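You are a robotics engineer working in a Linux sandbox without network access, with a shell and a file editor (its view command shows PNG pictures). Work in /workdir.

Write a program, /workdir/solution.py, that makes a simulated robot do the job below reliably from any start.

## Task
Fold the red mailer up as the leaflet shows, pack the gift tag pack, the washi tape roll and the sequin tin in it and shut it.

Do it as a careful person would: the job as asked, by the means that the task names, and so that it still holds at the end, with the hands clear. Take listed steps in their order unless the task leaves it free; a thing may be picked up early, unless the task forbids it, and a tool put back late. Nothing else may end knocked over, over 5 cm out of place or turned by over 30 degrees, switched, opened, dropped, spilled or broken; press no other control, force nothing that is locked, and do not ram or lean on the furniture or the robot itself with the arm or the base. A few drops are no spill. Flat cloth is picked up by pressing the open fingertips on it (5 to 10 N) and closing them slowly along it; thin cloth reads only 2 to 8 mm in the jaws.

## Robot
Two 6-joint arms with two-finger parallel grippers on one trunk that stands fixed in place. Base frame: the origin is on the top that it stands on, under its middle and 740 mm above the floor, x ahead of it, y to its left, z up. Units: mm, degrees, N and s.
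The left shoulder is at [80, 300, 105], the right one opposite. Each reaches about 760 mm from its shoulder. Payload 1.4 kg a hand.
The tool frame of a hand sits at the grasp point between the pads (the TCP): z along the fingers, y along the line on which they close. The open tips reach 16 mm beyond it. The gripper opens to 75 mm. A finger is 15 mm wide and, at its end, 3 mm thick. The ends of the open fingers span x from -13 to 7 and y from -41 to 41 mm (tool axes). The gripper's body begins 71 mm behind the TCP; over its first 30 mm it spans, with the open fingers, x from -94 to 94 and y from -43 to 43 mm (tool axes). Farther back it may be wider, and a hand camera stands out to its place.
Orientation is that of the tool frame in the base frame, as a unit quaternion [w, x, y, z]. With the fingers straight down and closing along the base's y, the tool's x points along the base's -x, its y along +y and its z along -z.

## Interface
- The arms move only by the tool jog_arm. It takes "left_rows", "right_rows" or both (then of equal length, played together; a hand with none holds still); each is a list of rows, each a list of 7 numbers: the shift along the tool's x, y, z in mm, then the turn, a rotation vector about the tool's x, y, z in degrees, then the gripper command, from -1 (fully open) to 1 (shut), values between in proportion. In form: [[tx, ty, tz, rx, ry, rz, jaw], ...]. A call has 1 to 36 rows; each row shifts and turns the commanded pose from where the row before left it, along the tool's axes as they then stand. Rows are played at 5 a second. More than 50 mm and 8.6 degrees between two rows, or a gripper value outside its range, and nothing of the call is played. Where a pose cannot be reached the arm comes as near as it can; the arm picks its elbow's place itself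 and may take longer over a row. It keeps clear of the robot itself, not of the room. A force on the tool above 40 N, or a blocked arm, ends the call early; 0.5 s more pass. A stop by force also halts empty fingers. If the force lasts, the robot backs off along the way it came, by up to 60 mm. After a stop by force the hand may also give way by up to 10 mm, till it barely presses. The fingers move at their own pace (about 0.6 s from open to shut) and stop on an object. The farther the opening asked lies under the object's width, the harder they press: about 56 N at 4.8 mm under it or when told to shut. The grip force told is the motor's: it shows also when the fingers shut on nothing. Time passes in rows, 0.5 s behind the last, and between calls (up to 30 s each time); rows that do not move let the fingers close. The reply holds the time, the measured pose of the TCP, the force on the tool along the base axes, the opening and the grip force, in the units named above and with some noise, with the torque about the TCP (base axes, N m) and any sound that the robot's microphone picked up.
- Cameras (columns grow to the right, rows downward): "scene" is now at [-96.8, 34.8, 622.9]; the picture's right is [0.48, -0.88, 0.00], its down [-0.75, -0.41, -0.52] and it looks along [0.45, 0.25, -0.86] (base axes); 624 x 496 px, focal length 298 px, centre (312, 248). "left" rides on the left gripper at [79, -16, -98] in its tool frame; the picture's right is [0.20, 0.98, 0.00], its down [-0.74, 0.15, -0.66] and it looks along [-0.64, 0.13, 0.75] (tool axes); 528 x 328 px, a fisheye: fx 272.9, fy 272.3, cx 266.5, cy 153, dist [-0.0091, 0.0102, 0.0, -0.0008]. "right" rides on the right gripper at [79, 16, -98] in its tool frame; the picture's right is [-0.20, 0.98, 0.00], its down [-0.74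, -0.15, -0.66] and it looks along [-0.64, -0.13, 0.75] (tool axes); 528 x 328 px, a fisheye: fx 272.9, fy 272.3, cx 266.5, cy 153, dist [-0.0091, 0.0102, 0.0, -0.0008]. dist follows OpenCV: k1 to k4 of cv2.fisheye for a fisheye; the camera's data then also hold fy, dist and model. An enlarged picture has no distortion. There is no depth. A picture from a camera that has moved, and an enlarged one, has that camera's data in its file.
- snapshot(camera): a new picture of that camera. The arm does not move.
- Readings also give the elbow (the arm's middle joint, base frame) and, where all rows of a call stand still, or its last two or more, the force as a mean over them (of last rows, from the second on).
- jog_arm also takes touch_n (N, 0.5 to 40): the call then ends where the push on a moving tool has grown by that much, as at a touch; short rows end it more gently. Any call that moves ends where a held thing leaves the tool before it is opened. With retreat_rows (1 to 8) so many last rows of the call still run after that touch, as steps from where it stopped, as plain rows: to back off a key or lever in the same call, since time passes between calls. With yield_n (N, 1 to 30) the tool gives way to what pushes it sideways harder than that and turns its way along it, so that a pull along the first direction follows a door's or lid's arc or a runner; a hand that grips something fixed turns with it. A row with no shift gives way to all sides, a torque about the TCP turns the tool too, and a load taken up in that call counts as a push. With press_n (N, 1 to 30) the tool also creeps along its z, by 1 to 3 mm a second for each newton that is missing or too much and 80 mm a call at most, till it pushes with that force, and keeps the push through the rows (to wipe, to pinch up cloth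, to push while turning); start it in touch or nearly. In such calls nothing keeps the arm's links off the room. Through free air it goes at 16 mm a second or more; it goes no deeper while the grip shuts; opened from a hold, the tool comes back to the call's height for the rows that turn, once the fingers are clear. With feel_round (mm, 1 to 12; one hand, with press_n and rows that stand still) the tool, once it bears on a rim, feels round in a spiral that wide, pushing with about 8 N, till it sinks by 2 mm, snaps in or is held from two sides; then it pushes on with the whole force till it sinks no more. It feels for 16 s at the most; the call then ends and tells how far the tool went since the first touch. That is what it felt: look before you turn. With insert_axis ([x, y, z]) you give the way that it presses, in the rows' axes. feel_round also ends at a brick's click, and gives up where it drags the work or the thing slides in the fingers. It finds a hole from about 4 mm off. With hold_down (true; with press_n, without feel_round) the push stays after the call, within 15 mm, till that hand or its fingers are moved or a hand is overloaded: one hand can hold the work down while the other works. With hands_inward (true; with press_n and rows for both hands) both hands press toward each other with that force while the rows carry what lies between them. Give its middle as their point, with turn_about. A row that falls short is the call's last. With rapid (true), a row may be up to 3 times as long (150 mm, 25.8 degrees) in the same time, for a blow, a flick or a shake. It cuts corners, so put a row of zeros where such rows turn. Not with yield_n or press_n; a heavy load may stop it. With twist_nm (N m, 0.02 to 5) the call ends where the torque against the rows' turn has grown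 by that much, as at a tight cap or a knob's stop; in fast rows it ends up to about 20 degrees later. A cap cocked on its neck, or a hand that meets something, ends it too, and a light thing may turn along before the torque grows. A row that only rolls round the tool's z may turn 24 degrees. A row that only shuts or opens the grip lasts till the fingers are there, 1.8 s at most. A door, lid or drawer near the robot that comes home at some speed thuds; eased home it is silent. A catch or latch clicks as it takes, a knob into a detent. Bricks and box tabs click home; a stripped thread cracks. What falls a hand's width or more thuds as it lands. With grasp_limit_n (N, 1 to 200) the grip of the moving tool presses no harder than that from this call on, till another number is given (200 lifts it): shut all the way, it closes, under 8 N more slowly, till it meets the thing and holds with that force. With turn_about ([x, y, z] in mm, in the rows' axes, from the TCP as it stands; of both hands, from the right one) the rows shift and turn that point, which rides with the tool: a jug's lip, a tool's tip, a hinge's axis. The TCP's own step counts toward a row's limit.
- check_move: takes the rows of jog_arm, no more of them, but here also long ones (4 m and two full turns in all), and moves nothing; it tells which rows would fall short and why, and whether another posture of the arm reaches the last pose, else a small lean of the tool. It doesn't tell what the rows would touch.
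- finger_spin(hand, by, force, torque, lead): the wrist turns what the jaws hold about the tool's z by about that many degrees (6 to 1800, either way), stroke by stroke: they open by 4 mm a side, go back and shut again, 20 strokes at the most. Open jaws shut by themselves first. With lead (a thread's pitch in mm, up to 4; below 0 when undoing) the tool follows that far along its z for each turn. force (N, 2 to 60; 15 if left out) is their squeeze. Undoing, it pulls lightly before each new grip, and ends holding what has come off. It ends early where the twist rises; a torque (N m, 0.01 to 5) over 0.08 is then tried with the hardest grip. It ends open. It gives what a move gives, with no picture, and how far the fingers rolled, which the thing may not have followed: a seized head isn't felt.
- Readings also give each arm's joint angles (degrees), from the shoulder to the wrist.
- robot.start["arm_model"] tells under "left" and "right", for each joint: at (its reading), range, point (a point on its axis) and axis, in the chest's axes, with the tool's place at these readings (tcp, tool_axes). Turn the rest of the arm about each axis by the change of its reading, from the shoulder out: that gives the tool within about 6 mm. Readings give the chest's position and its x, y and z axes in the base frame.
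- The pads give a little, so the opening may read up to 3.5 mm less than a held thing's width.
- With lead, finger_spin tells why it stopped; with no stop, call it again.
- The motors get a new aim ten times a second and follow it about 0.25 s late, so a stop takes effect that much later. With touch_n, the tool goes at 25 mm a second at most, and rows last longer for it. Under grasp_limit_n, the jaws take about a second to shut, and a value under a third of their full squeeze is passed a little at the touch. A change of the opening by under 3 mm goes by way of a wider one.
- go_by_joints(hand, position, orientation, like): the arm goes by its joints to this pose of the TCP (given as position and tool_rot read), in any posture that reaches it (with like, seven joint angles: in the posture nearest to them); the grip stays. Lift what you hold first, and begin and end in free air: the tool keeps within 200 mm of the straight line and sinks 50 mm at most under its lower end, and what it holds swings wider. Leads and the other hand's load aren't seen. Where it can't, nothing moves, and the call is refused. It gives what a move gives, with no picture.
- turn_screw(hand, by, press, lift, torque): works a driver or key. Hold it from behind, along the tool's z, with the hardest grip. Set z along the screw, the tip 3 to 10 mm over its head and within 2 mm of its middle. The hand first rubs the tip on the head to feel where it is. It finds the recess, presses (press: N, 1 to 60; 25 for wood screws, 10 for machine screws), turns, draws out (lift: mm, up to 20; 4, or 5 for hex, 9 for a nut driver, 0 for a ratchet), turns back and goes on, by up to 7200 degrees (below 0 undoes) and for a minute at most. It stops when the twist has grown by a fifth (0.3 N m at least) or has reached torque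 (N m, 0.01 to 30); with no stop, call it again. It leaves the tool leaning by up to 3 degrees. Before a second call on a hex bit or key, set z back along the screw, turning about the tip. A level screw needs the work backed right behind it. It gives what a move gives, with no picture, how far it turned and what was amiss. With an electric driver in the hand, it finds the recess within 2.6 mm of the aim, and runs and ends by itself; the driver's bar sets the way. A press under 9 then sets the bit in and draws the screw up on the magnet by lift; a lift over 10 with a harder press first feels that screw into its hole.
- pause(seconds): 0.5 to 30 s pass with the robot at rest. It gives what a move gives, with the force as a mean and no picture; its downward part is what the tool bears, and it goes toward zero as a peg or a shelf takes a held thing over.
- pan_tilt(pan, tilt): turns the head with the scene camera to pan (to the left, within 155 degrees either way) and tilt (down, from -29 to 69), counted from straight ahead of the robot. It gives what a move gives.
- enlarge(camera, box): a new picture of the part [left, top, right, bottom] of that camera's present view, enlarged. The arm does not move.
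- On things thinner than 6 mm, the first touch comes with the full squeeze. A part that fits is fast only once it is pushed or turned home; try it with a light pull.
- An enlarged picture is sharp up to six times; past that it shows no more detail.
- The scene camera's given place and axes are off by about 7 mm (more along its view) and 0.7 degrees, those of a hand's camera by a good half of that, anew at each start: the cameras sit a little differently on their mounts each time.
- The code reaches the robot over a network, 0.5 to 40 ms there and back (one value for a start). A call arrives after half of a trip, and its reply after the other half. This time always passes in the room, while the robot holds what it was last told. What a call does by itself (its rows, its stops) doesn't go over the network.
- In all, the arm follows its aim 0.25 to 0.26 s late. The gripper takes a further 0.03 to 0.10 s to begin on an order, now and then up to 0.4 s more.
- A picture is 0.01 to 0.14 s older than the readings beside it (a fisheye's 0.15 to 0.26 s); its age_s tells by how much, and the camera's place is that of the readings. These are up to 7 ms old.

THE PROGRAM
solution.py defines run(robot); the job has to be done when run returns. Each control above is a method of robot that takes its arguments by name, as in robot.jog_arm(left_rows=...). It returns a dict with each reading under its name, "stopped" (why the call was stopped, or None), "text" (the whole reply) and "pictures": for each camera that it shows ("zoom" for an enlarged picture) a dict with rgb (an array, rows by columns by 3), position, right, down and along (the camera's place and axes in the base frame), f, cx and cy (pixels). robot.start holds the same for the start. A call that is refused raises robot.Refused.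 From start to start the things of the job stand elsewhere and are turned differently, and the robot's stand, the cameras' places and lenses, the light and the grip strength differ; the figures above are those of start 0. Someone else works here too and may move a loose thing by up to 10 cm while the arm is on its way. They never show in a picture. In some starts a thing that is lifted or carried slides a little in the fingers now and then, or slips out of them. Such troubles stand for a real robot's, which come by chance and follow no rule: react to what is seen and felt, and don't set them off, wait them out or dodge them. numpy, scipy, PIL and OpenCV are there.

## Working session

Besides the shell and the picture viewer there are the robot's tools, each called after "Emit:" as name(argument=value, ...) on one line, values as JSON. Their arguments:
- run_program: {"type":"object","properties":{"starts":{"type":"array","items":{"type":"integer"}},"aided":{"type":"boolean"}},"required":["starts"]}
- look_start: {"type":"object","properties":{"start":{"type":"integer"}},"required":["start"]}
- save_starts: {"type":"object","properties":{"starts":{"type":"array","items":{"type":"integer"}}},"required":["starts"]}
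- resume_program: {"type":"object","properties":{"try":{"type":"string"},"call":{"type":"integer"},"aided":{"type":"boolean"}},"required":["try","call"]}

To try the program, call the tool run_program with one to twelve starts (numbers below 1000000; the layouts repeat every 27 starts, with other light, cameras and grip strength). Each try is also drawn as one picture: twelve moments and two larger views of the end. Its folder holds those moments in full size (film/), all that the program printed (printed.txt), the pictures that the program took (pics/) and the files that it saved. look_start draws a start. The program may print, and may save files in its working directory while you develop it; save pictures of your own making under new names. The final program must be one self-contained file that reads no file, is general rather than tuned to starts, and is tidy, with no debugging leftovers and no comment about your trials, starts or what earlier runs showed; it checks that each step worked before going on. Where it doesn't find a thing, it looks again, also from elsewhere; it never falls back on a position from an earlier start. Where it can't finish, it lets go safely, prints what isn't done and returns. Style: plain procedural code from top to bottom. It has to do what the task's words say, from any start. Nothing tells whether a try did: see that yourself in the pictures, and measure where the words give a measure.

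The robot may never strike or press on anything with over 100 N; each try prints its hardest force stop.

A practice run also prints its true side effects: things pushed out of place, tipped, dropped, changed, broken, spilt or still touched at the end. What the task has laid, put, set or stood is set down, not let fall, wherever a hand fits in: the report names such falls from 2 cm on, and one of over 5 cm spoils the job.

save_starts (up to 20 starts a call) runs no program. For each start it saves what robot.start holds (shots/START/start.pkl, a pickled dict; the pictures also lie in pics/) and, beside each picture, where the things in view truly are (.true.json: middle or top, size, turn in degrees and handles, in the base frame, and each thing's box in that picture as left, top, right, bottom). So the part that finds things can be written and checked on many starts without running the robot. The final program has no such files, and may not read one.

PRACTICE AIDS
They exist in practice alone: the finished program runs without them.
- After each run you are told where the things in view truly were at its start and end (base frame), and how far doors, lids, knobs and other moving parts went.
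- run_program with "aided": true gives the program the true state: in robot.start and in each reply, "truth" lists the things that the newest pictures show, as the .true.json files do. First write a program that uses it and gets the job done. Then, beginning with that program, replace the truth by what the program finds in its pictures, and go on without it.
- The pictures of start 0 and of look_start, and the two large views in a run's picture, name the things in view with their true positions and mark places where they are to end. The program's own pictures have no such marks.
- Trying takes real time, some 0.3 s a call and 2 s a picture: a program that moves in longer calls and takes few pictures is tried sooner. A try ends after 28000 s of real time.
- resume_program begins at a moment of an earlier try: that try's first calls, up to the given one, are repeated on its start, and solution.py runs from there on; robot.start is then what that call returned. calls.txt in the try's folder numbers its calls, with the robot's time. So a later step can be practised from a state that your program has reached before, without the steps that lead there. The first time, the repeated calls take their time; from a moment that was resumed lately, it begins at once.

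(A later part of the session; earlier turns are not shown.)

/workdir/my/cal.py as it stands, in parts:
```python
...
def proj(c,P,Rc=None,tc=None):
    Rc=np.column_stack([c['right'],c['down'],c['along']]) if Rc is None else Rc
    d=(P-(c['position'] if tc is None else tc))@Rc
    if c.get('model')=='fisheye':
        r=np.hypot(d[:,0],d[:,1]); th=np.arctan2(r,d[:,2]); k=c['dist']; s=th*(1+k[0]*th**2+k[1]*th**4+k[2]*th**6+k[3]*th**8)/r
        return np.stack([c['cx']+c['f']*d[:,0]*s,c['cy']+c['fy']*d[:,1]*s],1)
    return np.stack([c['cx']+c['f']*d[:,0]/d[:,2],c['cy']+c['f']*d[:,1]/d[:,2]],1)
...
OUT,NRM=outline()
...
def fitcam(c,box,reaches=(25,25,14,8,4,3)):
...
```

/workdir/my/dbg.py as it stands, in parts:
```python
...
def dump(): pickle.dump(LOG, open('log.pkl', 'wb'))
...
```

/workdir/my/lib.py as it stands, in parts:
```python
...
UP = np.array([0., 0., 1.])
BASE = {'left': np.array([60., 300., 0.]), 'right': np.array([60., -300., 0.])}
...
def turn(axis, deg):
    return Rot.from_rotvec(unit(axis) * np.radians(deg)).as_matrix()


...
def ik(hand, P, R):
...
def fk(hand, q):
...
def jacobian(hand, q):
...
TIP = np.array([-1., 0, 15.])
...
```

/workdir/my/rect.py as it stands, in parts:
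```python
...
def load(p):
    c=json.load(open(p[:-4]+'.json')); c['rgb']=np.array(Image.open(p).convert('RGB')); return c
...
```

```bash
cd /workdir; cat my/dbg.py; echo ------; cat my/cal.py; echo ------; cat my/c1.py; echo ------; cat my/dry.py; echo -----; cat my/state.py; echo ----; cat my/mo.py
```

```text
import copy
STATE=None; DRY=False

KNOWN = {}
NAMES = {'front wall': 'front', 'back wall': 'back', 'lid': 'lid', 'tuck flap': 'tuck'}
for _s, _n in ((1, 'right '), (-1, 'left ')):
    for _a, _b in (('front ear', 'front ear'), ('back ear', 'back ear'), ('lid wing', 'wing'), ('outer wall', 'outer'), ('wall top', 'top'), ('inner wall', 'inner')):
        NAMES[_n + _a] = (_b, _s)
def learn(r):
    for t in r.get('truth') or []: KNOWN[t['name']] = t
def tb():
    m = KNOWN['red mailer']
    box = dict(x=m['centre'][0], y=m['centre'][1], yaw=m['yaw'])
    for n, k in NAMES.items():
        if 'red mailer ' + n in KNOWN: box[k] = KNOWN['red mailer ' + n]['now']
    return box
def short(k): return k[0].upper() if isinstance(k, str) else ''.join(w[0] for w in k[0].split()) + '+-'[k[1] < 0]
def ts():
    b = tb(); m = KNOWN['red mailer']
    return f"({b['x']:.0f},{b['y']:.0f},{b['yaw']:.0f}" + (f" t{m['tilt']:.0f} z{m['centre'][2]:.0f}" if m['tilt'] or m['centre'][2] > 2 else '') + ') ' + ' '.join(f'{short(k)}{v:.0f}' for k, v in b.items() if k in PANELS and abs(v) > 1)
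def tip_at(hand, tip=TIP):
    P, R = measured(hand)
    return P + R @ tip
def st(hand, tag='', tip=TIP):
    b = tb(); B = turn(UP, b['yaw'])
    i = lambda v: ','.join('%.0f' % a for a in v)
    mark(tag)
    print(tag, hand[0], i(B.T @ (tip_at(hand, tip) - [b['x'], b['y'], 0])), 'F', i(B.T @ force(hand)), ts())
LOG = []
_note = note
def note(r):
    learn(r)
    if 'cmd' in S: LOG.append(dict(clock=r.get('clock', 0), known=dict(KNOWN), r={k: v for k, v in r.items() if k not in ('pictures', 'text', 'truth')},
                                   S=copy.deepcopy({k: v for k, v in S.items() if k not in ('robot', 'last', 'scene', 'left', 'right', 'truth', 'strict')})))
    return _note(r)
_snap = snap
def snap(cam='scene'):
    c = _snap(cam); learn(S); return c
def dump(): pickle.dump(LOG, open('log.pkl', 'wb'))
def axes(b):
    B = turn(UP, b['yaw']); return B[:, 0], B[:, 1]
def expect(*a, **k): pass
_play = play
def play(paths, jaws=None, **opts):
    r = _play(paths, jaws, **opts)
    if S.get('strict') and (r['stopped'] or [k for k in r if 'reach' in k]) and 'touch_n' not in opts:
        st('left'); st('right'); snap(); dump(); raise SystemExit
    return r
def mark(tag):
    if LOG and tag:
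        LOG[-1].setdefault('tags', []).append(tag)
        LOG[-1]['S'] = copy.deepcopy({k: v for k, v in S.items() if k not in ('robot', 'last', 'scene', 'left', 'right', 'truth', 'strict')})
_begin = begin
def begin(robot):
    _begin(robot); S['strict'] = 1
    if STATE: S.update(STATE[0]); KNOWN.update(STATE[1])
    learn(robot.start)
------
import sys;sys.path.insert(0,'/workdir/my')
from lib import *
from scipy.ndimage import map_coordinates
from scipy.optimize import least_squares
def proj(c,P,Rc=None,tc=None):
    Rc=np.column_stack([c['right'],c['down'],c['along']]) if Rc is None else Rc
    d=(P-(c['position'] if tc is None else tc))@Rc
    if c.get('model')=='fisheye':
        r=np.hypot(d[:,0],d[:,1]); th=np.arctan2(r,d[:,2]); k=c['dist']; s=th*(1+k[0]*th**2+k[1]*th**4+k[2]*th**6+k[3]*th**8)/r
        return np.stack([c['cx']+c['f']*d[:,0]*s,c['cy']+c['fy']*d[:,1]*s],1)
    return np.stack([c['cx']+c['f']*d[:,0]/d[:,2],c['cy']+c['f']*d[:,1]/d[:,2]],1)
def outline():
    pts=[];nr=[]
    polys=[v[3][:,:2].astype('f4') for v in PANELS.values()]
    for V in polys:
        m=V.mean(0)
        for a,b in zip(V,np.roll(V,-1,0)):
            L=np.linalg.norm(b-a); n=np.array([(b-a)[1],-(b-a)[0]])/L; n*=np.sign(n@(a-m))
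            for t in np.arange(4,L-3,5):
                p=a+(b-a)*t/L
                if all(cv2.pointPolygonTest(W,tuple(map(float,p+n*k)),False)<0 for W in polys for k in(3,9)): pts.append([*p,3]); nr.append([*n,0])
    return np.array(pts),np.array(nr)
OUT,NRM=outline()
def edges(c,uv,n,reach):
    im=c['rgb'].astype(float); red=(im[...,0]-im[...,1])/(im[...,0]+im[...,1]+10); lum=im[...,0]
    s=np.arange(-reach-3,reach+3.1,0.5); q=uv[:,None]+s[None,:,None]*n[:,None]
    g=lambda f:map_coordinates(f,[q[...,1],q[...,0]],order=1,cval=np.nan)
    a=g(red); l=g(lum)
    step=np.nan_to_num(a[:,:-8]-a[:,8:],nan=-1)*(a[:,:-8]>0.3)*(a[:,8:]<0.22)*(l[:,8:]>95); ss=s[4:-4]
    k=np.argmax(step-0.002*abs(ss),1); ok=step[np.arange(len(k)),k]>0.15
    G=g(im[...,1]); out=np.zeros(len(k))
    for i in np.where(ok)[0]:
        w=G[i,max(k[i]-2,0):k[i]+11]; d=np.clip(np.diff(w),0,None)**2; sm=s[max(k[i]-2,0):k[i]+11]
        out[i]=((sm[1:]+sm[:-1])/2*d).sum()/max(d.sum(),1e-9)
    return ok&np.isfinite(out),out
def fitcam(c,box,reaches=(25,25,14,8,4,3)):
    B=turn(UP,box['yaw']); C=np.array([box['x'],box['y'],0]); P=OUT@B.T+C; N=NRM@B.T
    R0=np.column_stack([c['right'],c['down'],c['along']]); t0=c['position']; x=np.zeros(6)
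    pose=lambda x:(Rot.from_rotvec(x[3:],degrees=True).as_matrix()@R0,t0+x[:3])
    for reach in reaches:
        uv=proj(c,P,*pose(x)); T=proj(c,P+np.cross(UP,N),*pose(x))-uv; n=np.stack([T[:,1],-T[:,0]],1); n/=np.linalg.norm(n,axis=1)[:,None]
        n*=np.sign(((proj(c,P+N,*pose(x))-uv)*n).sum(1))[:,None]
        ok,d=edges(c,uv,n,reach); tg=(uv+d[:,None]*n)[ok]
        f=lambda x:np.r_[((proj(c,P[ok],*pose(x))-tg)*n[ok]).sum(1),x[:3]/(60 if reach<20 else 8),x[3:]/10]
        r=least_squares(f,x,loss='cauchy',f_scale=max(0.7,reach/6)); x=r.x
    res=f(x)[:-6]; cov=np.linalg.inv(r.jac.T@r.jac)
    return pose(x),ok.sum(),np.median(abs(res)),np.sqrt(np.diag(cov)),(proj(c,P,*pose(x)),ok,res)
if __name__=='__main__':
    out={}; ims=[]; RES=np.zeros((len(OUT),0))
    for s in range(4):
        D=pickle.load(open(f'/workdir/runs/063_start{s}/cal.pkl','rb')); out[s]=[]
        for kind,c,b,r in D:
            if kind.startswith('tip'): continue
            (R,t),n,e,sd,(uv,ok,res)=fitcam(c,b)
            R0=np.column_stack([c['right'],c['down'],c['along']]); dR=R@R0.T
            if r is not None:
                P=np.array(r[kind+'_position']); tipd=t+dR@(P-c['position'])-P
                w,x,y,z=r[kind+'_tool_rot']; Rt=Rot.from_quat([x,y,z,w]).as_matrix()
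                out[s].append((kind,P,Rt,tipd,dR,n,e,sd,r[kind+'_joint angles']))
                if s<2: print(s,kind[0],n,'%.2f'%e,'q',np.round(ik(kind,P,Rt)[0]),'dP',tipd,'dR',Rot.from_matrix(dR).as_rotvec(degrees=True),'sd',sd[:3].max().round(1))
            else: print(s,kind,n,'%.2f'%e,t-c['position'],Rot.from_matrix(dR).as_rotvec(degrees=True),sd)
            if s==1:
                im=cv2.resize(c['rgb'],(528,328)); k=np.array([528,328])/c['rgb'].shape[1::-1]
                for p,o in zip(uv*k,ok):
                    if abs(p).max()<2000: cv2.circle(im,tuple(int(v) for v in p),1,(0,255,0) if o else (0,0,255),-1)
                ims.append(im)
    pickle.dump(out,open('/tmp/cal.pkl','wb'))
    from PIL import Image
    Image.fromarray(np.vstack([np.hstack(ims[i:i+3]) for i in (0,3,6)])).save('/workdir/my/o.png')
------
def run(robot):
    begin(robot); S['strict'] = 0; head(15, 62)
    play({h: joint_path(h, *home(h)) for h in BASE}); snap()
    for k in range(3):
        b = tb(); goal = np.array([np.clip(b['x'] + 10, 215, 255), 10])
        if np.hypot(b['x'] - goal[0], b['y'] - goal[1]) < 40: break
        slide(b, goal); snap()
    swing('left', *home('left')); snap(); b = tb()
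    data = [('scene', S['scene'], b, None), ('zoom', zoom(on(b, 'floor', 0, 60, 0), 150), b, None)]
    rng = np.random.default_rng(1)
    for hand in BASE:
        n = 0
        while n < 11:
            R = pointing(np.array([1., 0, 0]), rng.uniform(-130, 10) * SIDE[hand], rng.uniform(0, 75), rng.uniform(-110, 110))
            along = R @ [-0.64, 0.13 * SIDE[hand], 0.75]
            if along[2] > -0.4: continue
            aim = on(b, 'floor', rng.uniform(-60, 60), rng.uniform(-30, 80), 0)
            P = aim - rng.uniform(210, 300) * unit(along - 0.25 * R @ [-0.74, 0, -0.66]) - R @ [79, -16 * SIDE[hand], -98]
            if ik(hand, P, R)[1] < 8 or P[2] < 70 or P[0] < 170 or P[1] * SIDE[hand] < -60 or (P - 200 * R[:, 2])[0] < 90 or np.linalg.norm(P[:2] - BASE[hand][:2]) < 230: continue
            n += 1
            swing(hand, P, R, jaw=-1)
            note(robot.pause(seconds=0.5))
            data.append((hand, snap(hand), b, dict(S['last'], pictures=None)))
            if n % 4 == 1: data.append(('tip ' + hand, zoom(tip_of(hand), 50), b, dict(S['last'], pictures=None)))
        swing(hand, *home(hand))
    pickle.dump(data, open('cal.pkl', 'wb'))
------
import sys,pickle,json;sys.path.insert(0,'/workdir/my');sys.path.insert(0,'/workdir')
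import geo,numpy as np
import solution as M
from scipy.spatial.transform import Rotation as Rot
if M.STATE: M.KNOWN.update(M.STATE[1])
box=eval(sys.argv[1]) if len(sys.argv)>1 else M.tb()
raw=M.pose_at; seen=set()
def warn(k,msg):
    if k not in seen: seen.add(k); print('!!',msg)
def where():
    f=sys._getframe(); 
    while f and f.f_code.co_name not in('run',): f=f.f_back
    return f.f_lineno if f else 0
def pose_at(hand,p,R,F=None,tip=M.TIP):
    if F is not None:
        q,sl=M.ik(hand,*raw(hand,p,R,F,tip))
        if sl<1: warn(('L',where(),hand),f'line {where()} loaded {hand} q={np.round(q)} slack {sl:.0f}')
    return raw(hand,p,R,None,tip)
M.pose_at=pose_at
class Mock:
    Refused=RuntimeError
    def __init__(s):
        s.pose={h:(np.array([397.,sg*295,115]),np.diag([-1.,1,-1])) for h,sg in(('left',1),('right',-1))}; s.gap={h:75 for h in s.pose}; s.rows=0; s.calls=0
        if M.STATE: s.pose=dict(M.STATE[0]['cmd']); s.gap={h:37.5*(1-j) for h,j in M.STATE[0]['jaw'].items()}
        for k in [k for k in (M.STATE[0] if M.STATE else []) if k[0]=='held' and M.STATE[0][k]]: s.pose[k[1]]=M.STATE[0]['cmd'][k[1]]=raw(k[1],*M.STATE[0][k])
        s.start=s.reply()
    def reply(s):
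        r={'stopped':None,'text':'','pictures':{k:dict(rgb=np.zeros((496,624,3),'u1'),position=np.array([-97,0,620.]),right=np.array([0,-1.,0]),down=np.array([-.86,0,-.5]),along=np.array([.5,0,-.86]),f=298,cx=312,cy=248) for k in('scene','zoom','left','right')}}
        for h,(P,R) in s.pose.items():
            x,y,z,w=Rot.from_matrix(R).as_quat()
            r.update({h+'_position':P,h+'_tool_rot':[w,x,y,z],h+'_ft_force':[0,0,0.],h+'_wrist_torque':[0,0,0.],h+'_width':s.gap[h],h+'_finger_force':0})
        r['truth']=[dict(name='red mailer',centre=[box['x'],box['y'],2],yaw=box['yaw'],tilt=0)]+[dict(name='red mailer '+n,now=box.get(k,0)) for n,k in M.NAMES.items()]
        return r
    def jog_arm(s,**k):
        rows={h:k[h+'_rows'] for h in s.pose if h+'_rows' in k}; s.calls+=1
        for i in range(len(list(rows.values())[0])):
            s.rows+=1
            for h in rows:
                r=rows[h][i]; P,R=s.pose[h]; s.pose[h]=P+R@r[:3],R@Rot.from_rotvec(r[3:6],degrees=True).as_matrix(); s.gap[h]=37.5*(1-r[6])
                if np.linalg.norm(r[:3])>50 or np.linalg.norm(r[3:6])>8.6: warn(('row',where()),f'line {where()} row too long')
                P,R=s.pose[h]
                for n,V in geo.hand_solids(h,s.gap[h]).items():
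                    z=(P+V@R.T)[:,2].min()
                    if z<(5 if not n.startswith('fing') else -8): warn((n,where(),h),f'line {where()} {h} {n} z={z:.0f}')
            f=sys._getframe(); names=[]
            while f: names.append(f.f_code.co_name); f=f.f_back
            if {'swing','go_home','withdraw'}&set(names):
                pl=geo.fold(box)
                for h in rows:
                    P,R=s.pose[h]; pts=P+np.vstack([geo.fill(V,4) for V in geo.hand_solids(h,s.gap[h]).values()])@R.T
                    d,n=min((geo.poly_dist(pts,n,pl).min(),str(n)) for n in geo.PANELS)
                    if d<12: warn(('sw',s.calls,h,n),f'{names[2:6]} {h} sweeps {n} {d:.0f} row {i}')
            n,d=geo.selfclear(s.pose)
            if d<8: warn((n,where()),f'line {where()} self {n} {d}')
        return s.reply()
    def __getattr__(s,n): return lambda **k:s.reply()
rob=Mock()
def expect(show=False,tag='',**k):
    for n,v in k.items(): box[eval(n.replace('_p',"',1)").replace('_m',"',-1)").replace('fe',"('front ear").replace('be',"('back ear").replace('outer',"('outer").replace('inner',"('inner").replace('top',"('top").replace('wing',"('wing")) if n[-2:] in('_p','_m') else n]=v
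    M.note(rob.reply())
    geo.report(rob.pose,rob.gap,box,tag=tag)
    if show: IMS.append(geo.draw(rob.pose,rob.gap,box))
IMS=[]; M.DRY=True
M.expect=expect; M.st=lambda *a,**k:None; M.dump=lambda:None
M.run(rob); print('calls',rob.calls,'rows',rob.rows)
if IMS: geo.show(IMS)
-----
import sys,glob,pickle,numpy as np
d=glob.glob(f'/workdir/runs/{sys.argv[1]}*')[0]
calls=[l.split() for l in open(d+'/calls.txt') if l[0].isdigit()]
L=pickle.load(open(d+'/log.pkl','rb'))
if len(sys.argv)==2:
    for e in L:
        if e.get('tags'): 
            n=[c[0] for c in calls if abs(float(c[1])-e['clock'])<0.11]; print(n[-1] if n else '?',*e['tags'],end='; ')
    print(); sys.exit()
t=float([c for c in calls if c[0]==sys.argv[2]][0][1])
e=[e for e in L if e['clock']<t+0.11][-1]
print('import base64; STATE=pickle.loads(base64.b64decode(%r))'%__import__('base64').b64encode(pickle.dumps((e['S'],e['known']))))
----
import sys,glob,numpy as np,cv2,os
from PIL import Image
run=sorted(glob.glob('/workdir/runs/*'))[-1] if sys.argv[1]=='l' else sorted(glob.glob(f'/workdir/runs/{sys.argv[1]}*'))[0]
pat=sys.argv[2]; cols=int(sys.argv[3]); sc=float(sys.argv[4])
fs=sorted(f for p in pat.split(',') for f in glob.glob(f'{run}/pics/*{p}.png'))
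if len(sys.argv)>5: fs=eval('fs['+sys.argv[5]+']') if ':' in sys.argv[5] else [fs[int(i)] for i in sys.argv[5].split(',')]
W,H=int(624*sc),int(496*sc)
ims=[]
for f in fs:
    im=np.array(Image.open(f).convert('RGB')); k=min(W/im.shape[1],H/im.shape[0])
    im=cv2.resize(im,(int(im.shape[1]*k),int(im.shape[0]*k)),interpolation=cv2.INTER_AREA)
    im=(255*(im/255.)**0.8).astype('u1')
    o=np.zeros((H,W,3),'u1');o[:im.shape[0],:im.shape[1]]=im
    cv2.putText(o,os.path.basename(f)[:-4],(3,14),0,.45,(0,255,255),1); ims.append(o)
while len(ims)%cols: ims.append(np.zeros((H,W,3),'u1'))
Image.fromarray(np.vstack([np.hstack(ims[i:i+cols]) for i in range(0,len(ims),cols)])).save('/workdir/my/o.png'); print(run,len(fs))
```

```bash
cd /workdir; for f in e7 e8 e9 e10 e11 e12 e13 e14 e19 e20 e21; do echo "## $f"; cat my/$f.py; done; cat my/geo.py; ls runs | tail -20; ls runs/063_start1 runs/063_start1/pics | head -80
```

```text
## e7
def run(robot):
    begin(robot); note(robot.pause(seconds=0.5)); sync('left'); sync('right'); snap()
    b=tb(); ex,ey=axes(b); C=on(b,'floor',0,0,0)
    shift('left',40*UP)
    h=C+35*ey+10*ex
    Rl=leaning('left',h,42)
    hold=lambda N:pose_at('left',h+3*UP,Rl,-14*UP-(2+0.7*N)*ey)
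    move('left',[pose_at('left',h+40*UP,Rl),pose_at('left',h+15*UP,Rl),pose_at('left',h+3*UP,Rl,-5*UP),hold(0)],step=10); st('left')
    R=frame(lean(ey+0.6*ex,40),-ex)
    pt=lambda y,z,F=None:pose_at('right',C-35*ex+y*ey+z*UP,R,None if F is None else F[0]*ey+F[1]*UP)
    move('right',[pt(-145,15)])
    for N,T in [(6,30),(14,1),(14,30),(26,1)]:
        both([hold(0),hold(3),hold(6),hold(6)],[pt(-125,15),pt(-95,40,(3,1)),pt(-50,48,(6,0)),pt(-30,38,(0.7*N,-0.7*N))],step=8); st('right',f'push{N}')
        note(robot.pause(seconds=T)); st('right',f'{T}s')
        both([hold(3),hold(0),hold(0)],[pt(-50,48),pt(-95,40),pt(-125,15)],step=10); st('right','rel')
    snap(); zoom(C-60*ey+30*UP,80)
## e8
def run(robot):
    begin(robot); snap(); 
    b=tb(); ex,ey=axes(b); C=on(b,'floor',0,0,0)
    shift('left',100*UP,step=10); sync('left')
    shift('right',100*UP); sync('right')
    h=C+20*ey-20*ex+3*UP
    Rl=leaning('left',h,42)
    move('left',[pose_at('left',h+40*UP,Rl)])
    press('left',h,Rl,14); st('left','hold')
    R=frame(lean(ey,10),-ex)
    def pt(a,r=40,z=38):
        bb=dict(b); bb['front ear',1]=a; bb['front']=90
        return pose_at('right',on(bb,('front ear',1),95+r,-61.5-z,-4),R)
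    P,_=pt(-60)
    swing('right',P+70*UP,R); move('right',[pt(-60)]); settle('right'); st('right','start')
    for a,T in [(90,0.5),(90,30),(90,30),(130,0.5),(165,0.5),(190,0.5)]:
        move('right',[pt(x) for x in range(-45,a+1,15)]+[pt(a)],step=10); st('right',f'push{a}')
        note(robot.pause(seconds=T)); st('right',f'{T}s')
        move('right',[pt(x) for x in range(a,-46,-15)],step=10); st('right','rel')
    st('left','hold')
    snap(); zoom(C-60*ey+30*UP,80); dump()
## e9
def run(robot):
    begin(robot); S['strict']=1; head(10,60)
    b=tb(); ex,ey=axes(b)
    for (x,y),N,d in [((0,0),3,(0,-60)),((0,0),8,(40,-60)),((0,0),14,(0,-50)),((-130,0),4,(-40,0)),((-130,0),8,(40,0))]:
        b=tb(); p=on(b,'floor',x,y,3); d=np.array([*d,0.])
        h='left' if p[1]>-80 else 'right'
        R=leaning(h,p,15)
        swing(h,*pose_at(h,p+50*UP,R),jaw=1)
        press(h,p,R,N); st(h,f'N{N}'); p0=tip_of(h); c0=on(tb(),'floor',x,y)
        for k in (0.5,1):
            move(h,[pose_at(h,p0+d*k,R,-N*UP+0.45*N*unit(d))],step=8)
            print('   tip',tip_of(h)-p0,'card',(on(tb(),'floor',x,y)-c0)[:2],'F',force(h),tb()['yaw'])
        unpress(h); print('   end',(on(tb(),'floor',x,y)-c0)[:2])
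        if h=='left' and x==0 and N==14: swing('left',np.array([300,300,110.]),leaning('left',[300,300,0],10))
    dump()
## e10
def run(robot):
    begin(robot); snap()
    move('right',[(S['cmd']['right'][0]+[10,-30,50],S['cmd']['right'][1])]); swing('right',*home('right'))
    shift('left',[0,0,60],step=10); shift('left',[0,0,60]); sync('left'); swing('left',*home('left')); settle('left'); settle('right')
    S['strict']=1; snap(); print(ts())
    carry('right',tb(),(265,-115,0)); expect(x=265,y=-115,yaw=0)
    snap(); b=tb(); ex,ey=axes(b)
    h=on(b,'floor',10,5,3); R=tool('right',h,lean(ey,12),ey)
    reach('right',h+12*UP,R,1,80); press('right',h,R,10); st('right','hold')
    edge_lift('left',on(b,'tuck',20,304),-ey,6,110,36)
    expect(1,'lift')
    st('right','hold'); snap(); dump()
## e11
def run(robot):
    begin(robot); snap()
    raise_back(tb(),'left')
    swing('left',*home('left'))
    unpress('right',90); snap(); mark('raised')
    carry('right',tb(),(285,-30,85)); expect(1,'carried',x=285,y=-30,yaw=85)
    swing('right',*home('right'))
    snap(); st('right','B'); dump()
## e12
def run(robot):
    begin(robot); head(5,60)
    play({h: joint_path(h,*home(h)) for h in BASE}); snap()
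    for k in range(3):
        b=tb(); goal=np.array([np.clip(b['x']+10,215,255),10])
        if np.hypot(b['x']-goal[0],b['y']-goal[1])<40: break
        slide(b,goal); expect(0,'slid',x=goal[0],y=goal[1]); snap()
    swing('left',*home('left')); snap(); b=tb(); st('left','F')
    W='right' if b['yaw']<=90 else 'left'
    raise_front(b,W)
    carry(W,tb(),(270,115*SIDE[W],90+90*SIDE[W]))
    grip(W,jaw_for(75)); back_off(W,60); snap(); st(W,'opt3'); expect(0,'',front=40)
    raise_back(tb(),OTHER[W])
    swing(OTHER[W],*home(OTHER[W])); unpress(W,15); back_off(W,80); snap(); st(W,'end')
    dump()
## e13
def run(robot):
    begin(robot); snap(); b=tb()
    W='right' if b['yaw']<=90 else 'left'
    raise_front(b,W); snap()
    take_wall(tb(),W,0); snap()
    carry(W,tb(),(270,115*SIDE[W],90+90*SIDE[W]))
    grip(W,jaw_for(75)); back_off(W,60); snap(); st(W,'opt3'); expect(0,'',front=40)
    raise_back(tb(),OTHER[W])
    swing(OTHER[W],*home(OTHER[W])); unpress(W,15); back_off(W,80); snap(); st(W,'end')
    dump()
## e14
def run(robot):
    begin(robot); snap(); W='left'
    raise_back(tb(),OTHER[W])
    swing(OTHER[W],*home(OTHER[W])); unpress(W,15); back_off(W,80); snap(); st(W,'end')
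    dump()
## e19
def item(n):
    b = tb(); k = KNOWN[n]; B = turn(UP, b['yaw'])
    print('  ', n, B.T @ (np.array(k['centre']) - [b['x'], b['y'], 0]), k.get('yaw'), k.get('tilt'))
def run(robot):
    begin(robot); snap()
    for n, x, y, tilt in [('gift tag pack', 20, -4, 30), ('washi tape roll', -14, 25, 42), ('sequin tin', -30, -27, 18)]:
        k = KNOWN[n]
        w = pick('left', k['centre'], k['yaw'] if 'pack' in n else None, min(tilt, 32))
        expect(0, 'picked')
        place(tb(), 'left', x, y, tilt, 50 if DRY else w + 2)
        if 'pack' in n: nudge(tb(), 'left', y, tilt)
        withdraw(tb(), 'left'); snap(); item(n)
    swing('left', *home('left')); snap(); st('left', 'packed'); zoom(inside(tb(), 0, 0, 60), 80)
    for n in ['gift tag pack', 'washi tape roll', 'sequin tin']: item(n)
    dump()
## e20
GOAL = dict(x=275, y=0, yaw=270)
def item(n):
    b = tb(); k = KNOWN[n]; B = turn(UP, b['yaw'])
    print('  ', n, B.T @ (np.array(k['centre']) - [b['x'], b['y'], 0]), k.get('yaw'), k.get('tilt'))
def ts():
    b = tb(); m = KNOWN['red mailer']
    return f"({b['x']:.0f},{b['y']:.0f},{b['yaw']:.0f}" + (f" t{m['tilt']:.0f} z{m['centre'][2]:.0f}" if m['tilt'] or m['centre'][2] > 2 else '') + ') ' + ' '.join(f'{short(k)}{v:.0f}' for k, v in b.items() if k in ('lid','tuck',('wing',1),('wing',-1)))
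def pack():
    for n, x, y, tilt in [('gift tag pack', 20, -4, 30), ('washi tape roll', -14, 25, 42), ('sequin tin', -30, -27, 18)]:
        k = KNOWN[n]
        w = pick('left', k['centre'], k['yaw'] if 'pack' in n else None, min(tilt, 32))
        place(tb(), 'left', x, y, tilt, 50 if DRY else w + 2)
        if 'pack' in n: nudge(tb(), 'left', y, tilt)
        withdraw(tb(), 'left'); snap(); item(n)
    swing('left', *home('left')); snap(); st('left', 'packed'); zoom(inside(tb(), 0, 0, 60), 80)
    for n in ['gift tag pack', 'washi tape roll', 'sequin tin']: item(n)
def wings():
    hold_box(tb(), 'left', GOAL); snap()
    fold_wing(tb(), 'right'); swing('right', *home('right')); let_go('left'); snap(); st('left', 'wing1')
    hold_box(tb(), 'right', dict(x=285, y=-15, yaw=270)); snap()
    fold_wing(tb(), 'left'); snap(); st('left', 'wing2')
def run(robot):
    begin(robot); snap()
    if not DRY: pack()
    wings()
    fold_tuck(tb(), 'left'); let_go('right'); snap(); st('left', 'creased')
    shut(tb(), 'left'); zoom(inside(tb(), 0, 0, 60), 80)
    dump()
## e21
GOAL = dict(x=275, y=0, yaw=270)
def item(n):
    b = tb(); k = KNOWN[n]; B = turn(UP, b['yaw'])
    print('  ', n, B.T @ (np.array(k['centre']) - [b['x'], b['y'], 0]), k.get('yaw'), k.get('tilt'))
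def ts():
    b = tb(); m = KNOWN['red mailer']
    return f"({b['x']:.0f},{b['y']:.0f},{b['yaw']:.0f}" + (f" t{m['tilt']:.0f} z{m['centre'][2]:.0f}" if m['tilt'] or m['centre'][2] > 2 else '') + ') ' + ' '.join(f'{short(k)}{v:.0f}' for k, v in b.items() if k in ('lid','tuck',('wing',1),('wing',-1)))
def pack():
    for n, x, y, tilt in [('gift tag pack', 20, -4, 30), ('washi tape roll', -14, 25, 42), ('sequin tin', -30, -27, 18)]:
        k = KNOWN[n]
        w = pick('left', k['centre'], k['yaw'] if 'pack' in n else None, min(tilt, 32))
        place(tb(), 'left', x, y, tilt, 50 if DRY else w + 2)
        if 'pack' in n: nudge(tb(), 'left', y, tilt)
        withdraw(tb(), 'left'); snap(); item(n)
    swing('left', *home('left')); snap(); st('left', 'packed'); zoom(inside(tb(), 0, 0, 60), 80)
    for n in ['gift tag pack', 'washi tape roll', 'sequin tin']: item(n)
def wings():
    fold_wing(tb(), 'right'); swing('right', *home('right')); let_go('left'); snap(); st('left', 'wing1')
    hold_box(tb(), 'right', dict(x=285, y=-15, yaw=270)); snap()
    fold_wing(tb(), 'left'); snap(); st('left', 'wing2')
def run(robot):
    begin(robot); snap()
    wings()
    fold_tuck(tb(), 'left'); let_go('right'); snap(); st('left', 'creased')
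    shut(tb(), 'left'); zoom(inside(tb(), 0, 0, 60), 80)
    dump()
import sys;sys.path.insert(0,'/workdir/my')
from lib import *
from PIL import Image
def hand_solids(hand,gap):
    out={}
    for s in (1,-1):
        g=gap/2
        out['fing%+d'%s]=np.array([(x,s*(g+t*k),z) for x,z,t in [(5,15,2.5),(-7,15,2.5),(5,-15,7),(-37,-15,7),(5,-70,24),(-95,-70,24),(-95,-57,20)] for k in (0,1)],float)
    bx=lambda a,b:np.array([(x,y,z) for x in (a[0],b[0]) for y in (a[1],b[1]) for z in (a[2],b[2])],float)
    out['rack']=bx((-95,-gap/2-32,-85),(5,gap/2+32,-68))
    out['body']=bx((-95,-47,-100),(5,47,-72))
    t=np.linspace(0,2*np.pi,9)[:-1]
    out['motor']=np.array([(-44+31*np.cos(a),31*np.sin(a),z) for a in t for z in (-100,-195)])
    cy=-16 if hand=='left' else 16
    out['cam']=np.array([(79+a,cy+b,-98+c) for a,c in [(17,0),(-17,0),(0,17),(0,-17)] for b in (-13,13)],float)
    out['stalk']=np.array([(x,y+b,z+c) for x,y,z in [(-15,0,-118),(70,cy,-100)] for b in (-5,5) for c in (-5,5)],float)
    return out
def fill(V,n=5):
    t=np.linspace(0,1,n+1)[1:-1,None,None]
    i,j=np.triu_indices(len(V),1)
    return np.vstack([V,(V[i]*(1-t)+V[j]*t).reshape(-1,3)])
def links(hand,P,R):
    az,sh,el,wr,side,roll=np.radians(ik(hand,P,R)[0])
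    r=np.array([np.cos(az),np.sin(az),0]); along=lambda a:r*np.sin(a)+UP*np.cos(a)
    s=BASE[hand]+20*r+105*UP; e=s+264*along(sh); j=e+252.2*along(sh+el-np.radians(13.76)); w=j+74*along(sh+el+wr)
    x0=along(sh+el+wr+np.pi/2)
    cam=P+R@[79,-16 if hand=='left' else 16,-98]
    return dict(base=(BASE[hand],BASE[hand]+105*UP,45),upper=(s,e,35),fore=(e,j,35),wrist=(j,w,35),m5=(w,w-55*x0,30),motor=(w,w+80*R[:,2],32),body=(P+R@[-75,0,-72],P+R@[-15,0,-72],45),fing=(P+R@[-30,0,-50],P+R@[0,0,10],20),cam=(cam,cam,18),stalk=(P+R@[-20,0,-118],cam,6))
def segd(a,b):
    t=np.linspace(0,1,12)[:,None]; A=a[0]+(a[1]-a[0])*t; d=b[1]-b[0]
    s=np.clip((A-b[0])@d/max(d@d,1e-9),0,1)[:,None]
    return np.linalg.norm(A-b[0]-s*d,axis=1).min()-a[2]-b[2]
POLE=(np.array([-10,0,0.]),np.array([-70,0,600.]),25)
def poly_dist(pts,name,placed):
    R,t=placed[name]; L=(pts-t)@R; V=PANELS[name][3][:,:2]
    e=np.roll(V,-1,0)-V; d=L[:,None,:2]-V
    s=np.clip((d*e).sum(2)/(e*e).sum(1),0,1); dist=np.linalg.norm(d-s[...,None]*e,axis=2).min(1)
    cr=e[:,0]*d[...,1]-e[:,1]*d[...,0]; ins=(cr>=0).all(1)|(cr<=0).all(1)
    return np.hypot(np.where(ins,0,dist),L[:,2]-1.5)-1.5
def selfclear(poses):
    L={h:links(h,*poses[h]) for h in poses}; c={}
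    for h in L:
        for a in ['body','fing','cam','motor','stalk']:
            for b in ['base','upper']: c[h[0]+'.'+a+'-'+b]=segd(L[h][a],L[h][b])
        for a in L[h]: c[h[0]+'.'+a+'-pole']=segd(L[h][a],POLE)
    if len(L)==2:
        for a in L['left']:
            for b in L['right']: c['l.'+a+'-r.'+b]=segd(L['left'][a],L['right'][b])
    k=min(c,key=c.get); return k,round(c[k])
def report(poses,gaps,box=None,lim=12,tag=''):
    out=[tag]
    for h,(P,R) in poses.items():
        q,sl=ik(h,P,R); out.append(f'{h[0]} q={np.round(q).astype(int)} sl={sl:.0f}')
        pts={k:P+fill(V,8)@R.T for k,V in hand_solids(h,gaps[h]).items()}
        for k,(a,b,r) in links(h,P,R).items():
            if k in('fore','wrist','m5'): pts[k]=(np.linspace(a,b,12)[:,None]+r*np.vstack([np.eye(3),-np.eye(3)])).reshape(-1,3)
        near=[f'{k}/table {p[:,2].min():.0f}' for k,p in pts.items() if p[:,2].min()<lim and not k.startswith('fing')]
        if box:
            pl=fold(box)
            for k,p in pts.items():
                for n in PANELS:
                    d=poly_dist(p,n,pl).min()
                    if d<lim and (pl[n][0][2,2]<0.999 or not k.startswith('fing')): near.append(f"{k}/{n if isinstance(n,str) else n[0]+'%+d'%n[1]} {d:.0f}")
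        out.append(', '.join(near))
    out.append('self %s %d'%selfclear(poses)); print(' | '.join(out))
def draw(poses,gaps,box,views=((60,25),(150,25),(90,89)),scale=0.9,size=(440,400),centre=None):
    from scipy.spatial import ConvexHull
    ims=[]; C=np.array([box['x'],box['y'],70.]) if centre is None else centre
    polys=[]
    pl=fold(box)
    for n,(R,t) in pl.items():
        V=PANELS[n][3]@R.T+t; m=V.mean(0)
        for a,b in zip(V,np.roll(V,-1,0)):
            ab=(a+b)/2
            for tri in ([m,(m+a)/2,(m+ab)/2],[m,(m+b)/2,(m+ab)/2],[(m+a)/2,a,ab,(m+ab)/2],[(m+b)/2,b,ab,(m+ab)/2]): polys.append((np.array(tri),(230,70,60),R[:,2]))
    for h,(P,R) in poses.items():
        so=[P+V@R.T for V in hand_solids(h,gaps[h]).values()]
        for k,(a,b,r) in links(h,P,R).items():
            if k in('base','upper','fore','wrist','m5'): so.append((np.array([a,b])[:,None]+0.8*r*np.vstack([np.eye(3),-np.eye(3)])).reshape(-1,3))
        for V in so:
            H=ConvexHull(V,qhull_options='QJ')
            for s,e in zip(H.simplices,H.equations): polys.append((V[s],(110,140,230) if h=='left' else (110,200,120),e[:3]))
    for az,el in views:
        v=turn(UP,az)@np.array([np.cos(np.radians(el)),0,np.sin(np.radians(el))]); r=unit(np.cross(UP,v)); u=np.cross(v,r)
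        im=np.full((size[1],size[0],3),245,'u1'); zb=np.full(size[::-1],-1e9)
        for V,col,n in polys:
            p=np.stack([size[0]/2+scale*(V-C)@r,size[1]/2-scale*(V-C)@u],1); dep=(V-C)@v
            x0,y0=np.maximum(np.floor(p.min(0)).astype(int),0); x1,y1=np.minimum(np.ceil(p.max(0)).astype(int)+1,size)
            if x1<=x0 or y1<=y0 or abs(n@v)<0.02: continue
            m=np.zeros((y1-y0,x1-x0),'u1'); cv2.fillConvexPoly(m,np.round((p-[x0,y0])*16).astype('i4'),1,shift=4)
            Y,X=np.mgrid[y0:y1,x0:x1]; d=dep[0]-((X-p[0,0])*(n@r)-(Y-p[0,1])*(n@u))/scale/(n@v)
            k=(m>0)&(d>zb[y0:y1,x0:x1]); zb[y0:y1,x0:x1][k]=d[k]; im[y0:y1,x0:x1][k]=np.array(col)*(0.45+0.55*abs(n@unit(v+0.6*UP+0.3*r)))
        ims.append(im)
    return np.hstack(ims)
def show(ims): Image.fromarray(np.vstack(ims)).save('/workdir/my/o.png')
047_start0
048_start0
049_start0
050_start0
051_start0
052_start0
053_start0
054_start0
055_start0
056_start0
057_start0
058_start0
059_start0
060_start0
061_start0
062_start0
063_start0
063_start1
063_start2
063_start3
runs/063_start1:
cal.pkl
calls.txt
film
film.png
pics
printed.txt
solution.py

runs/063_start1/pics:
000_left.json
000_left.png
000_right.json
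000_right.png
000_scene.json
000_scene.png
002_scene.json
002_scene.png
004_scene.json
004_scene.png
013_scene.json
013_scene.png
021_scene.json
021_scene.png
023_scene.json
023_scene.png
024_zoom.json
024_zoom.png
027_left.json
027_left.png
028_zoom.json
028_zoom.png
032_left.json
032_left.png
036_left.json
036_left.png
039_left.json
039_left.png
043_left.json
043_left.png
044_zoom.json
044_zoom.png
048_left.json
048_left.png
052_left.json
052_left.png
056_left.json
056_left.png
059_left.json
059_left.png
060_zoom.json
060_zoom.png
064_left.json
064_left.png
068_left.json
068_left.png
073_right.json
073_right.png
074_zoom.json
074_zoom.png
077_right.json
077_right.png
081_right.json
081_right.png
084_right.json
084_right.png
088_right.json
088_right.png
089_zoom.json
089_zoom.png
093_right.json
093_right.png
096_right.json
096_right.png
100_right.json
100_right.png
103_right.json
103_right.png
104_zoom.json
104_zoom.png
```

```bash
cd /workdir; cat > my/cal2.py <<'EOF'
import sys;sys.path.insert(0,'/workdir/my')
from cal import *
import os
np.set_printoptions(precision=2)
if not os.path.exists('/tmp/cal2.pkl'):
    out={}
    for s in range(4):
        D=pickle.load(open(f'/workdir/runs/063_start{s}/cal.pkl','rb'))
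        for kind,c,b,r in D:
            if kind not in BASE: continue
            (R,t),n,e,sd,(uv,ok,res)=fitcam(c,b)
            B=turn(UP,b['yaw']); C=np.array([b['x'],b['y'],0]); P=(OUT@B.T+C)[ok]; N=(NRM@B.T)[ok]
            uv=proj(c,P,R,t); T=proj(c,P+np.cross(UP,N),R,t)-uv; nn=np.stack([T[:,1],-T[:,0]],1); nn/=np.linalg.norm(nn,axis=1)[:,None]
            nn*=np.sign(((proj(c,P+N,R,t)-uv)*nn).sum(1))[:,None]
            tg=uv-res[:,None]*nn
            k=abs(res)<1.5
            w,x,y,z=r[kind+'_tool_rot']; Rt=Rot.from_quat([x,y,z,w]).as_matrix(); Pt=np.array(r[kind+'_position'])
            out.setdefault((s,kind),[]).append(dict(c={k_:v for k_,v in c.items() if k_!='rgb'},P=P[k],tg=tg[k],n=nn[k],Rt=Rt,Pt=Pt,R=R,t=t,ja=np.array(r[kind+'_joint angles']),b=b,F=r[kind+'_ft_force'],M=r[kind+'_wrist_torque']))
    pickle.dump(out,open('/tmp/cal2.pkl','wb'))
out=pickle.load(open('/tmp/cal2.pkl','rb'))
def grav(hand,q):
    P,R=fk(hand,q); J=jacobian(hand,q); F=-UP
    return J.T@np.r_[F,np.cross(R@[-35,0,-110],F)]
for key,L in out.items():
    h=key[1]
    for d in L:
        d['q']=ik(h,d['Pt'],d['Rt'])[0]; d['g']=grav(h,d['q'])
        R0=np.column_stack([d['c'][k] for k in('right','down','along')]); d['Rm']=d['Rt'].T@R0; d['tm']=d['Rt'].T@(d['c']['position']-d['Pt'])
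def campose(h,d,x,mode):
    q=d['q']+x[:6]
    if mode>0: q=q+x[12:18]*d['g']/[1,400,400,100,100,35]
    if mode>1: q=q+x[18:24]*np.tanh(d['g']/[1,20,20,10,10,5])
    P,R=fk(h,q)
    return R@Rot.from_rotvec(x[9:12],degrees=True).as_matrix()@d['Rm'],P+R@(d['tm']+x[6:9])
if __name__=='__main__':
  for key,L in out.items():
    h=key[1]
    if key==(1,'right'):
        for d in L: print(d['ja'],d['q'],d['tm'])
    for mode in (0,1,2):
        def f(x):
            return np.concatenate([((proj(d['c'],d['P'],*campose(h,d,x,mode))-d['tg'])*d['n']).sum(1)/np.sqrt(len(d['P'])/20) for d in L]+[x[:6]/3,x[6:9]/4,x[9:12]/0.4,x[12:]/1])
        r=least_squares(f,np.zeros(24)); x=r.x
        E=[]
        for d in L:
            R,t=campose(h,d,x,mode); tip=d['Rm'].T@(TIP-d['tm'])
            E.append(np.r_[t+R@tip-d['t']-d['R']@tip,Rot.from_matrix(R@d['R'].T).as_rotvec(degrees=True)])
        print(key,mode,'rms',np.sqrt(np.mean(np.square(E),0)),'cost %.0f'%r.cost,'dq',x[:6],'m',x[6:12],*(['g',x[13:18]] if mode else []),*(['b',x[19:24]] if mode>1 else []))
EOF
python3 my/cal2.py
```

```text
(0, 'left') 0 rms [0.99 2.14 0.75 0.34 0.29 0.19] cost 88 dq [ 0.36  0.7  -0.08 -0.1  -0.57  0.82] m [-3.48  1.21  4.54 -0.23  0.1   0.  ]
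(0, 'left') 1 rms [0.9  1.69 0.65 0.26 0.13 0.18] cost 63 dq [ 0.11 -0.91 -1.1   0.09 -0.21  0.58] m [-4.11  2.25  6.33  0.13  0.17 -0.02] g [1.69 1.59 0.49 0.44 0.74]
(0, 'left') 2 rms [0.83 1.54 0.64 0.27 0.12 0.18] cost 57 dq [ 0.12 -0.71 -0.85  0.17 -0.26  0.57] m [-3.93  2.34  6.75  0.08  0.18 -0.03] g [ 1.47  1.24 -0.01 -0.44  0.3 ] b [-0.08 -0.09  0.14  0.2   0.17]
(0, 'right') 0 rms [1.1  2.52 1.49 0.8  0.35 0.25] cost 211 dq [ 0.65  0.06 -0.14 -0.55 -2.03 -1.71] m [ 2.46  3.18 -2.32  0.19  0.09 -0.16]
(0, 'right') 1 rms [1.58 2.04 1.25 0.64 0.49 0.3 ] cost 168 dq [ 0.64 -1.58 -0.28 -0.48 -1.97 -1.82] m [ 0.91  1.61 -0.86  0.04  0.43 -0.1 ] g [ 1.67  0.21  1.2   0.21 -1.57]
(0, 'right') 2 rms [1.46 1.98 1.24 0.61 0.45 0.33] cost 144 dq [ 0.73 -0.78 -0.78 -0.28 -2.15 -1.75] m [ 1.64  1.99 -1.12  0.04  0.16 -0.1 ] g [ 1.15  0.73  1.53 -2.26 -0.91] b [-0.09 -0.09 -0.28  0.46  0.15]
(1, 'left') 0 rms [1.67 1.25 0.65 0.22 0.33 0.3 ] cost 87 dq [-1.19  0.67 -0.09 -0.95  2.48 -0.06] m [-3.92 -0.85  4.12 -0.1   0.32  0.01]
(1, 'left') 1 rms [1.62 1.29 0.68 0.23 0.33 0.29] cost 84 dq [-1.19  0.56 -0.42 -0.79  2.47 -0.06] m [-3.77 -1.05  5.07 -0.12  0.31  0.01] g [0.1  0.23 0.31 0.03 0.73]
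(1, 'left') 2 rms [1.45 1.29 0.68 0.23 0.3  0.26] cost 75 dq [-1.2   0.63  0.42 -1.58  2.56 -0.09] m [-4.17 -1.06  2.07 -0.02  0.29  0.01] g [-0.13  0.02 -0.96  0.79  0.06] b [ 0.07  0.05  0.35 -0.2   0.34]
[ 75.7  12.5   0.  106.   39.4 114.6 -18. ] [ 75.67  12.5  105.91  39.49 -24.61 -18.02] [ 78.02  17.2  -97.58]
[ 55.8   3.8   0.  101.7  66.   76.7 -41.5] [ 55.69   3.84 101.7   66.05  13.35 -41.59] [ 77.7   17.17 -97.47]
[61.4 25.7  0.  80.3 67.1 86.5 24.8] [61.41 25.79 80.21 67.14  3.47 24.82] [ 79.29  17.26 -97.57]
[ 74.3  26.8   0.   83.7  59.9 111.6 -38.1] [ 74.24  26.88  83.56  59.97 -21.61 -38.07] [ 77.87  17.24 -97.83]
[66.2 26.   0.  76.3 76.2 86.1 41.3] [66.16 25.89 76.44 76.09  3.86 41.37] [ 78.95  17.05 -97.81]
[ 65.8  13.9   0.   88.4  74.8  93.  -31.6] [ 65.76  13.85  88.41  74.7   -2.97 -31.63] [ 78.05  17.11 -97.61]
[51.1 22.2  0.  84.2 70.  88.4  2.7] [51.08 22.2  84.12 70.03  1.62  2.67] [ 78.65  17.15 -97.4 ]
[ 27.2 -14.    0.  128.3  44.2  52.3   9.3] [ 27.17 -13.96 128.32  44.22  37.65   9.24] [ 79.19  17.04 -97.33]
[ 53.3   5.8   0.  100.   61.5  76.2 -48.2] [ 53.22   5.87 100.    61.48  13.9  -48.15] [ 77.85  17.43 -97.33]
[ 70.2 -12.5   0.  129.6  29.5 105.8 -79. ] [ 70.24 -12.56 129.65  29.47 -15.81 -78.97] [ 77.51  16.33 -97.66]
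[ 66.  -12.8   0.  122.6  43.3 101.7  59.9] [ 66.01 -12.8  122.64  43.23 -11.78  59.98] [ 79.35  16.64 -97.7 ]
(1, 'right') 0 rms [4.61 2.34 1.54 0.63 1.02 0.54] cost 283 dq [ 2.06  0.32 -0.79 -2.91 -1.57 -0.92] m [-1.64  0.67  1.7   0.19 -0.74 -0.04]
(1, 'right') 1 rms [3.71 2.42 1.41 0.64 0.87 0.4 ] cost 251 dq [ 2.17 -0.84  1.11 -3.73 -1.66 -0.74] m [-3.68  0.66  0.    0.24 -0.48 -0.04] g [ 0.85 -1.42  0.53 -0.86 -0.06]
(1, 'right') 2 rms [3.45 2.39 1.52 0.62 0.84 0.36] cost 216 dq [ 2.27 -0.85  1.19 -3.68 -1.78 -0.62] m [-3.57  0.75  0.03  0.18 -0.47 -0.03] g [ 1.06 -1.87  1.16 -3.26  0.31] b [-0.09  0.13 -0.21  0.57 -0.03]
(2, 'left') 0 rms [1.89 2.38 0.91 0.38 0.56 0.22] cost 112 dq [ 0.45  0.69  0.14 -0.75 -0.73 -5.43] m [ 5.63 -1.72 -9.93 -0.32 -0.62 -0.07]
(2, 'left') 1 rms [1.56 1.51 0.73 0.32 0.43 0.19] cost 86 dq [ 0.39 -0.94  0.51 -0.87 -0.69 -5.44] m [ 4.52 -1.28 -8.82 -0.27 -0.48 -0.08] g [1.41 0.09 0.21 0.56 0.45]
(2, 'left') 2 rms [1.51 1.45 0.69 0.32 0.4  0.18] cost 80 dq [ 0.35 -0.87  0.32 -0.88 -0.63 -5.47] m [ 4.55 -1.08 -8.92 -0.26 -0.45 -0.09] g [ 1.43  0.35  0.37 -0.83  0.25] b [-0.1   0.04 -0.07  0.28  0.12]
(2, 'right') 0 rms [1.59 1.75 0.76 0.24 0.44 0.17] cost 99 dq [ 0.47  0.03  0.42 -1.18 -0.64 -0.25] m [ 0.44  3.53  4.28  0.58 -0.14 -0.06]
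(2, 'right') 1 rms [1.28 1.63 0.64 0.25 0.33 0.17] cost 85 dq [ 0.58 -1.44  0.93 -1.22 -0.76 -0.14] m [-0.33  2.8   5.67  0.46  0.01 -0.04] g [ 1.25 -0.4   0.57  0.45 -0.5 ]
(2, 'right') 2 rms [1.18 1.63 0.7  0.22 0.34 0.15] cost 66 dq [ 0.61 -1.24  0.78 -1.17 -0.78 -0.09] m [-0.32  2.8   5.43  0.45  0.03 -0.04] g [ 1.24 -0.35  0.62 -1.38  0.45] b [-0.14  0.09 -0.07  0.43 -0.23]
(3, 'left') 0 rms [2.18 1.39 0.67 0.28 0.66 0.31] cost 123 dq [0.56 0.73 0.21 0.07 0.13 1.99] m [ 4.6  -0.18  6.06 -0.83 -0.17  0.  ]
(3, 'left') 1 rms [1.87 1.24 0.75 0.2  0.52 0.31] cost 87 dq [ 0.25  0.15 -2.31  0.42  0.42  1.7 ] m [ 5.03  0.52  7.4  -0.71 -0.25  0.01] g [ 0.83  3.4  -0.29 -0.19  0.39]
(3, 'left') 2 rms [1.89 1.2  0.73 0.18 0.52 0.3 ] cost 79 dq [ 0.24  0.12 -1.98  0.57  0.45  1.68] m [ 5.11  0.59  8.12 -0.68 -0.23  0.  ] g [ 0.83  2.98 -0.04 -1.38  0.22] b [ 0.01 -0.22 -0.    0.28  0.01]
(3, 'right') 0 rms [1.21 2.82 2.08 0.47 0.47 0.38] cost 268 dq [-1.56  1.48 -0.62  2.42 -0.46 -0.82] m [-6.48 -0.63  3.21 -0.04  0.44 -0.07]
(3, 'right') 1 rms [1.07 2.2  1.51 0.51 0.34 0.42] cost 134 dq [-1.21  2.7  -3.12  3.33 -0.88 -0.45] m [-3.84  0.67  6.13  0.07  0.2  -0.05] g [-0.85  1.48  1.02 -0.25  1.14]
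(3, 'right') 2 rms [0.99 2.29 1.53 0.52 0.31 0.42] cost 127 dq [-1.27  2.48 -2.58  3.38 -0.81 -0.51] m [-3.58  0.68  6.54  0.05  0.2  -0.05] g [-0.91  0.95  0.96 -0.96  0.09] b [ 0.28 -0.29  0.09  0.23  0.25]
```

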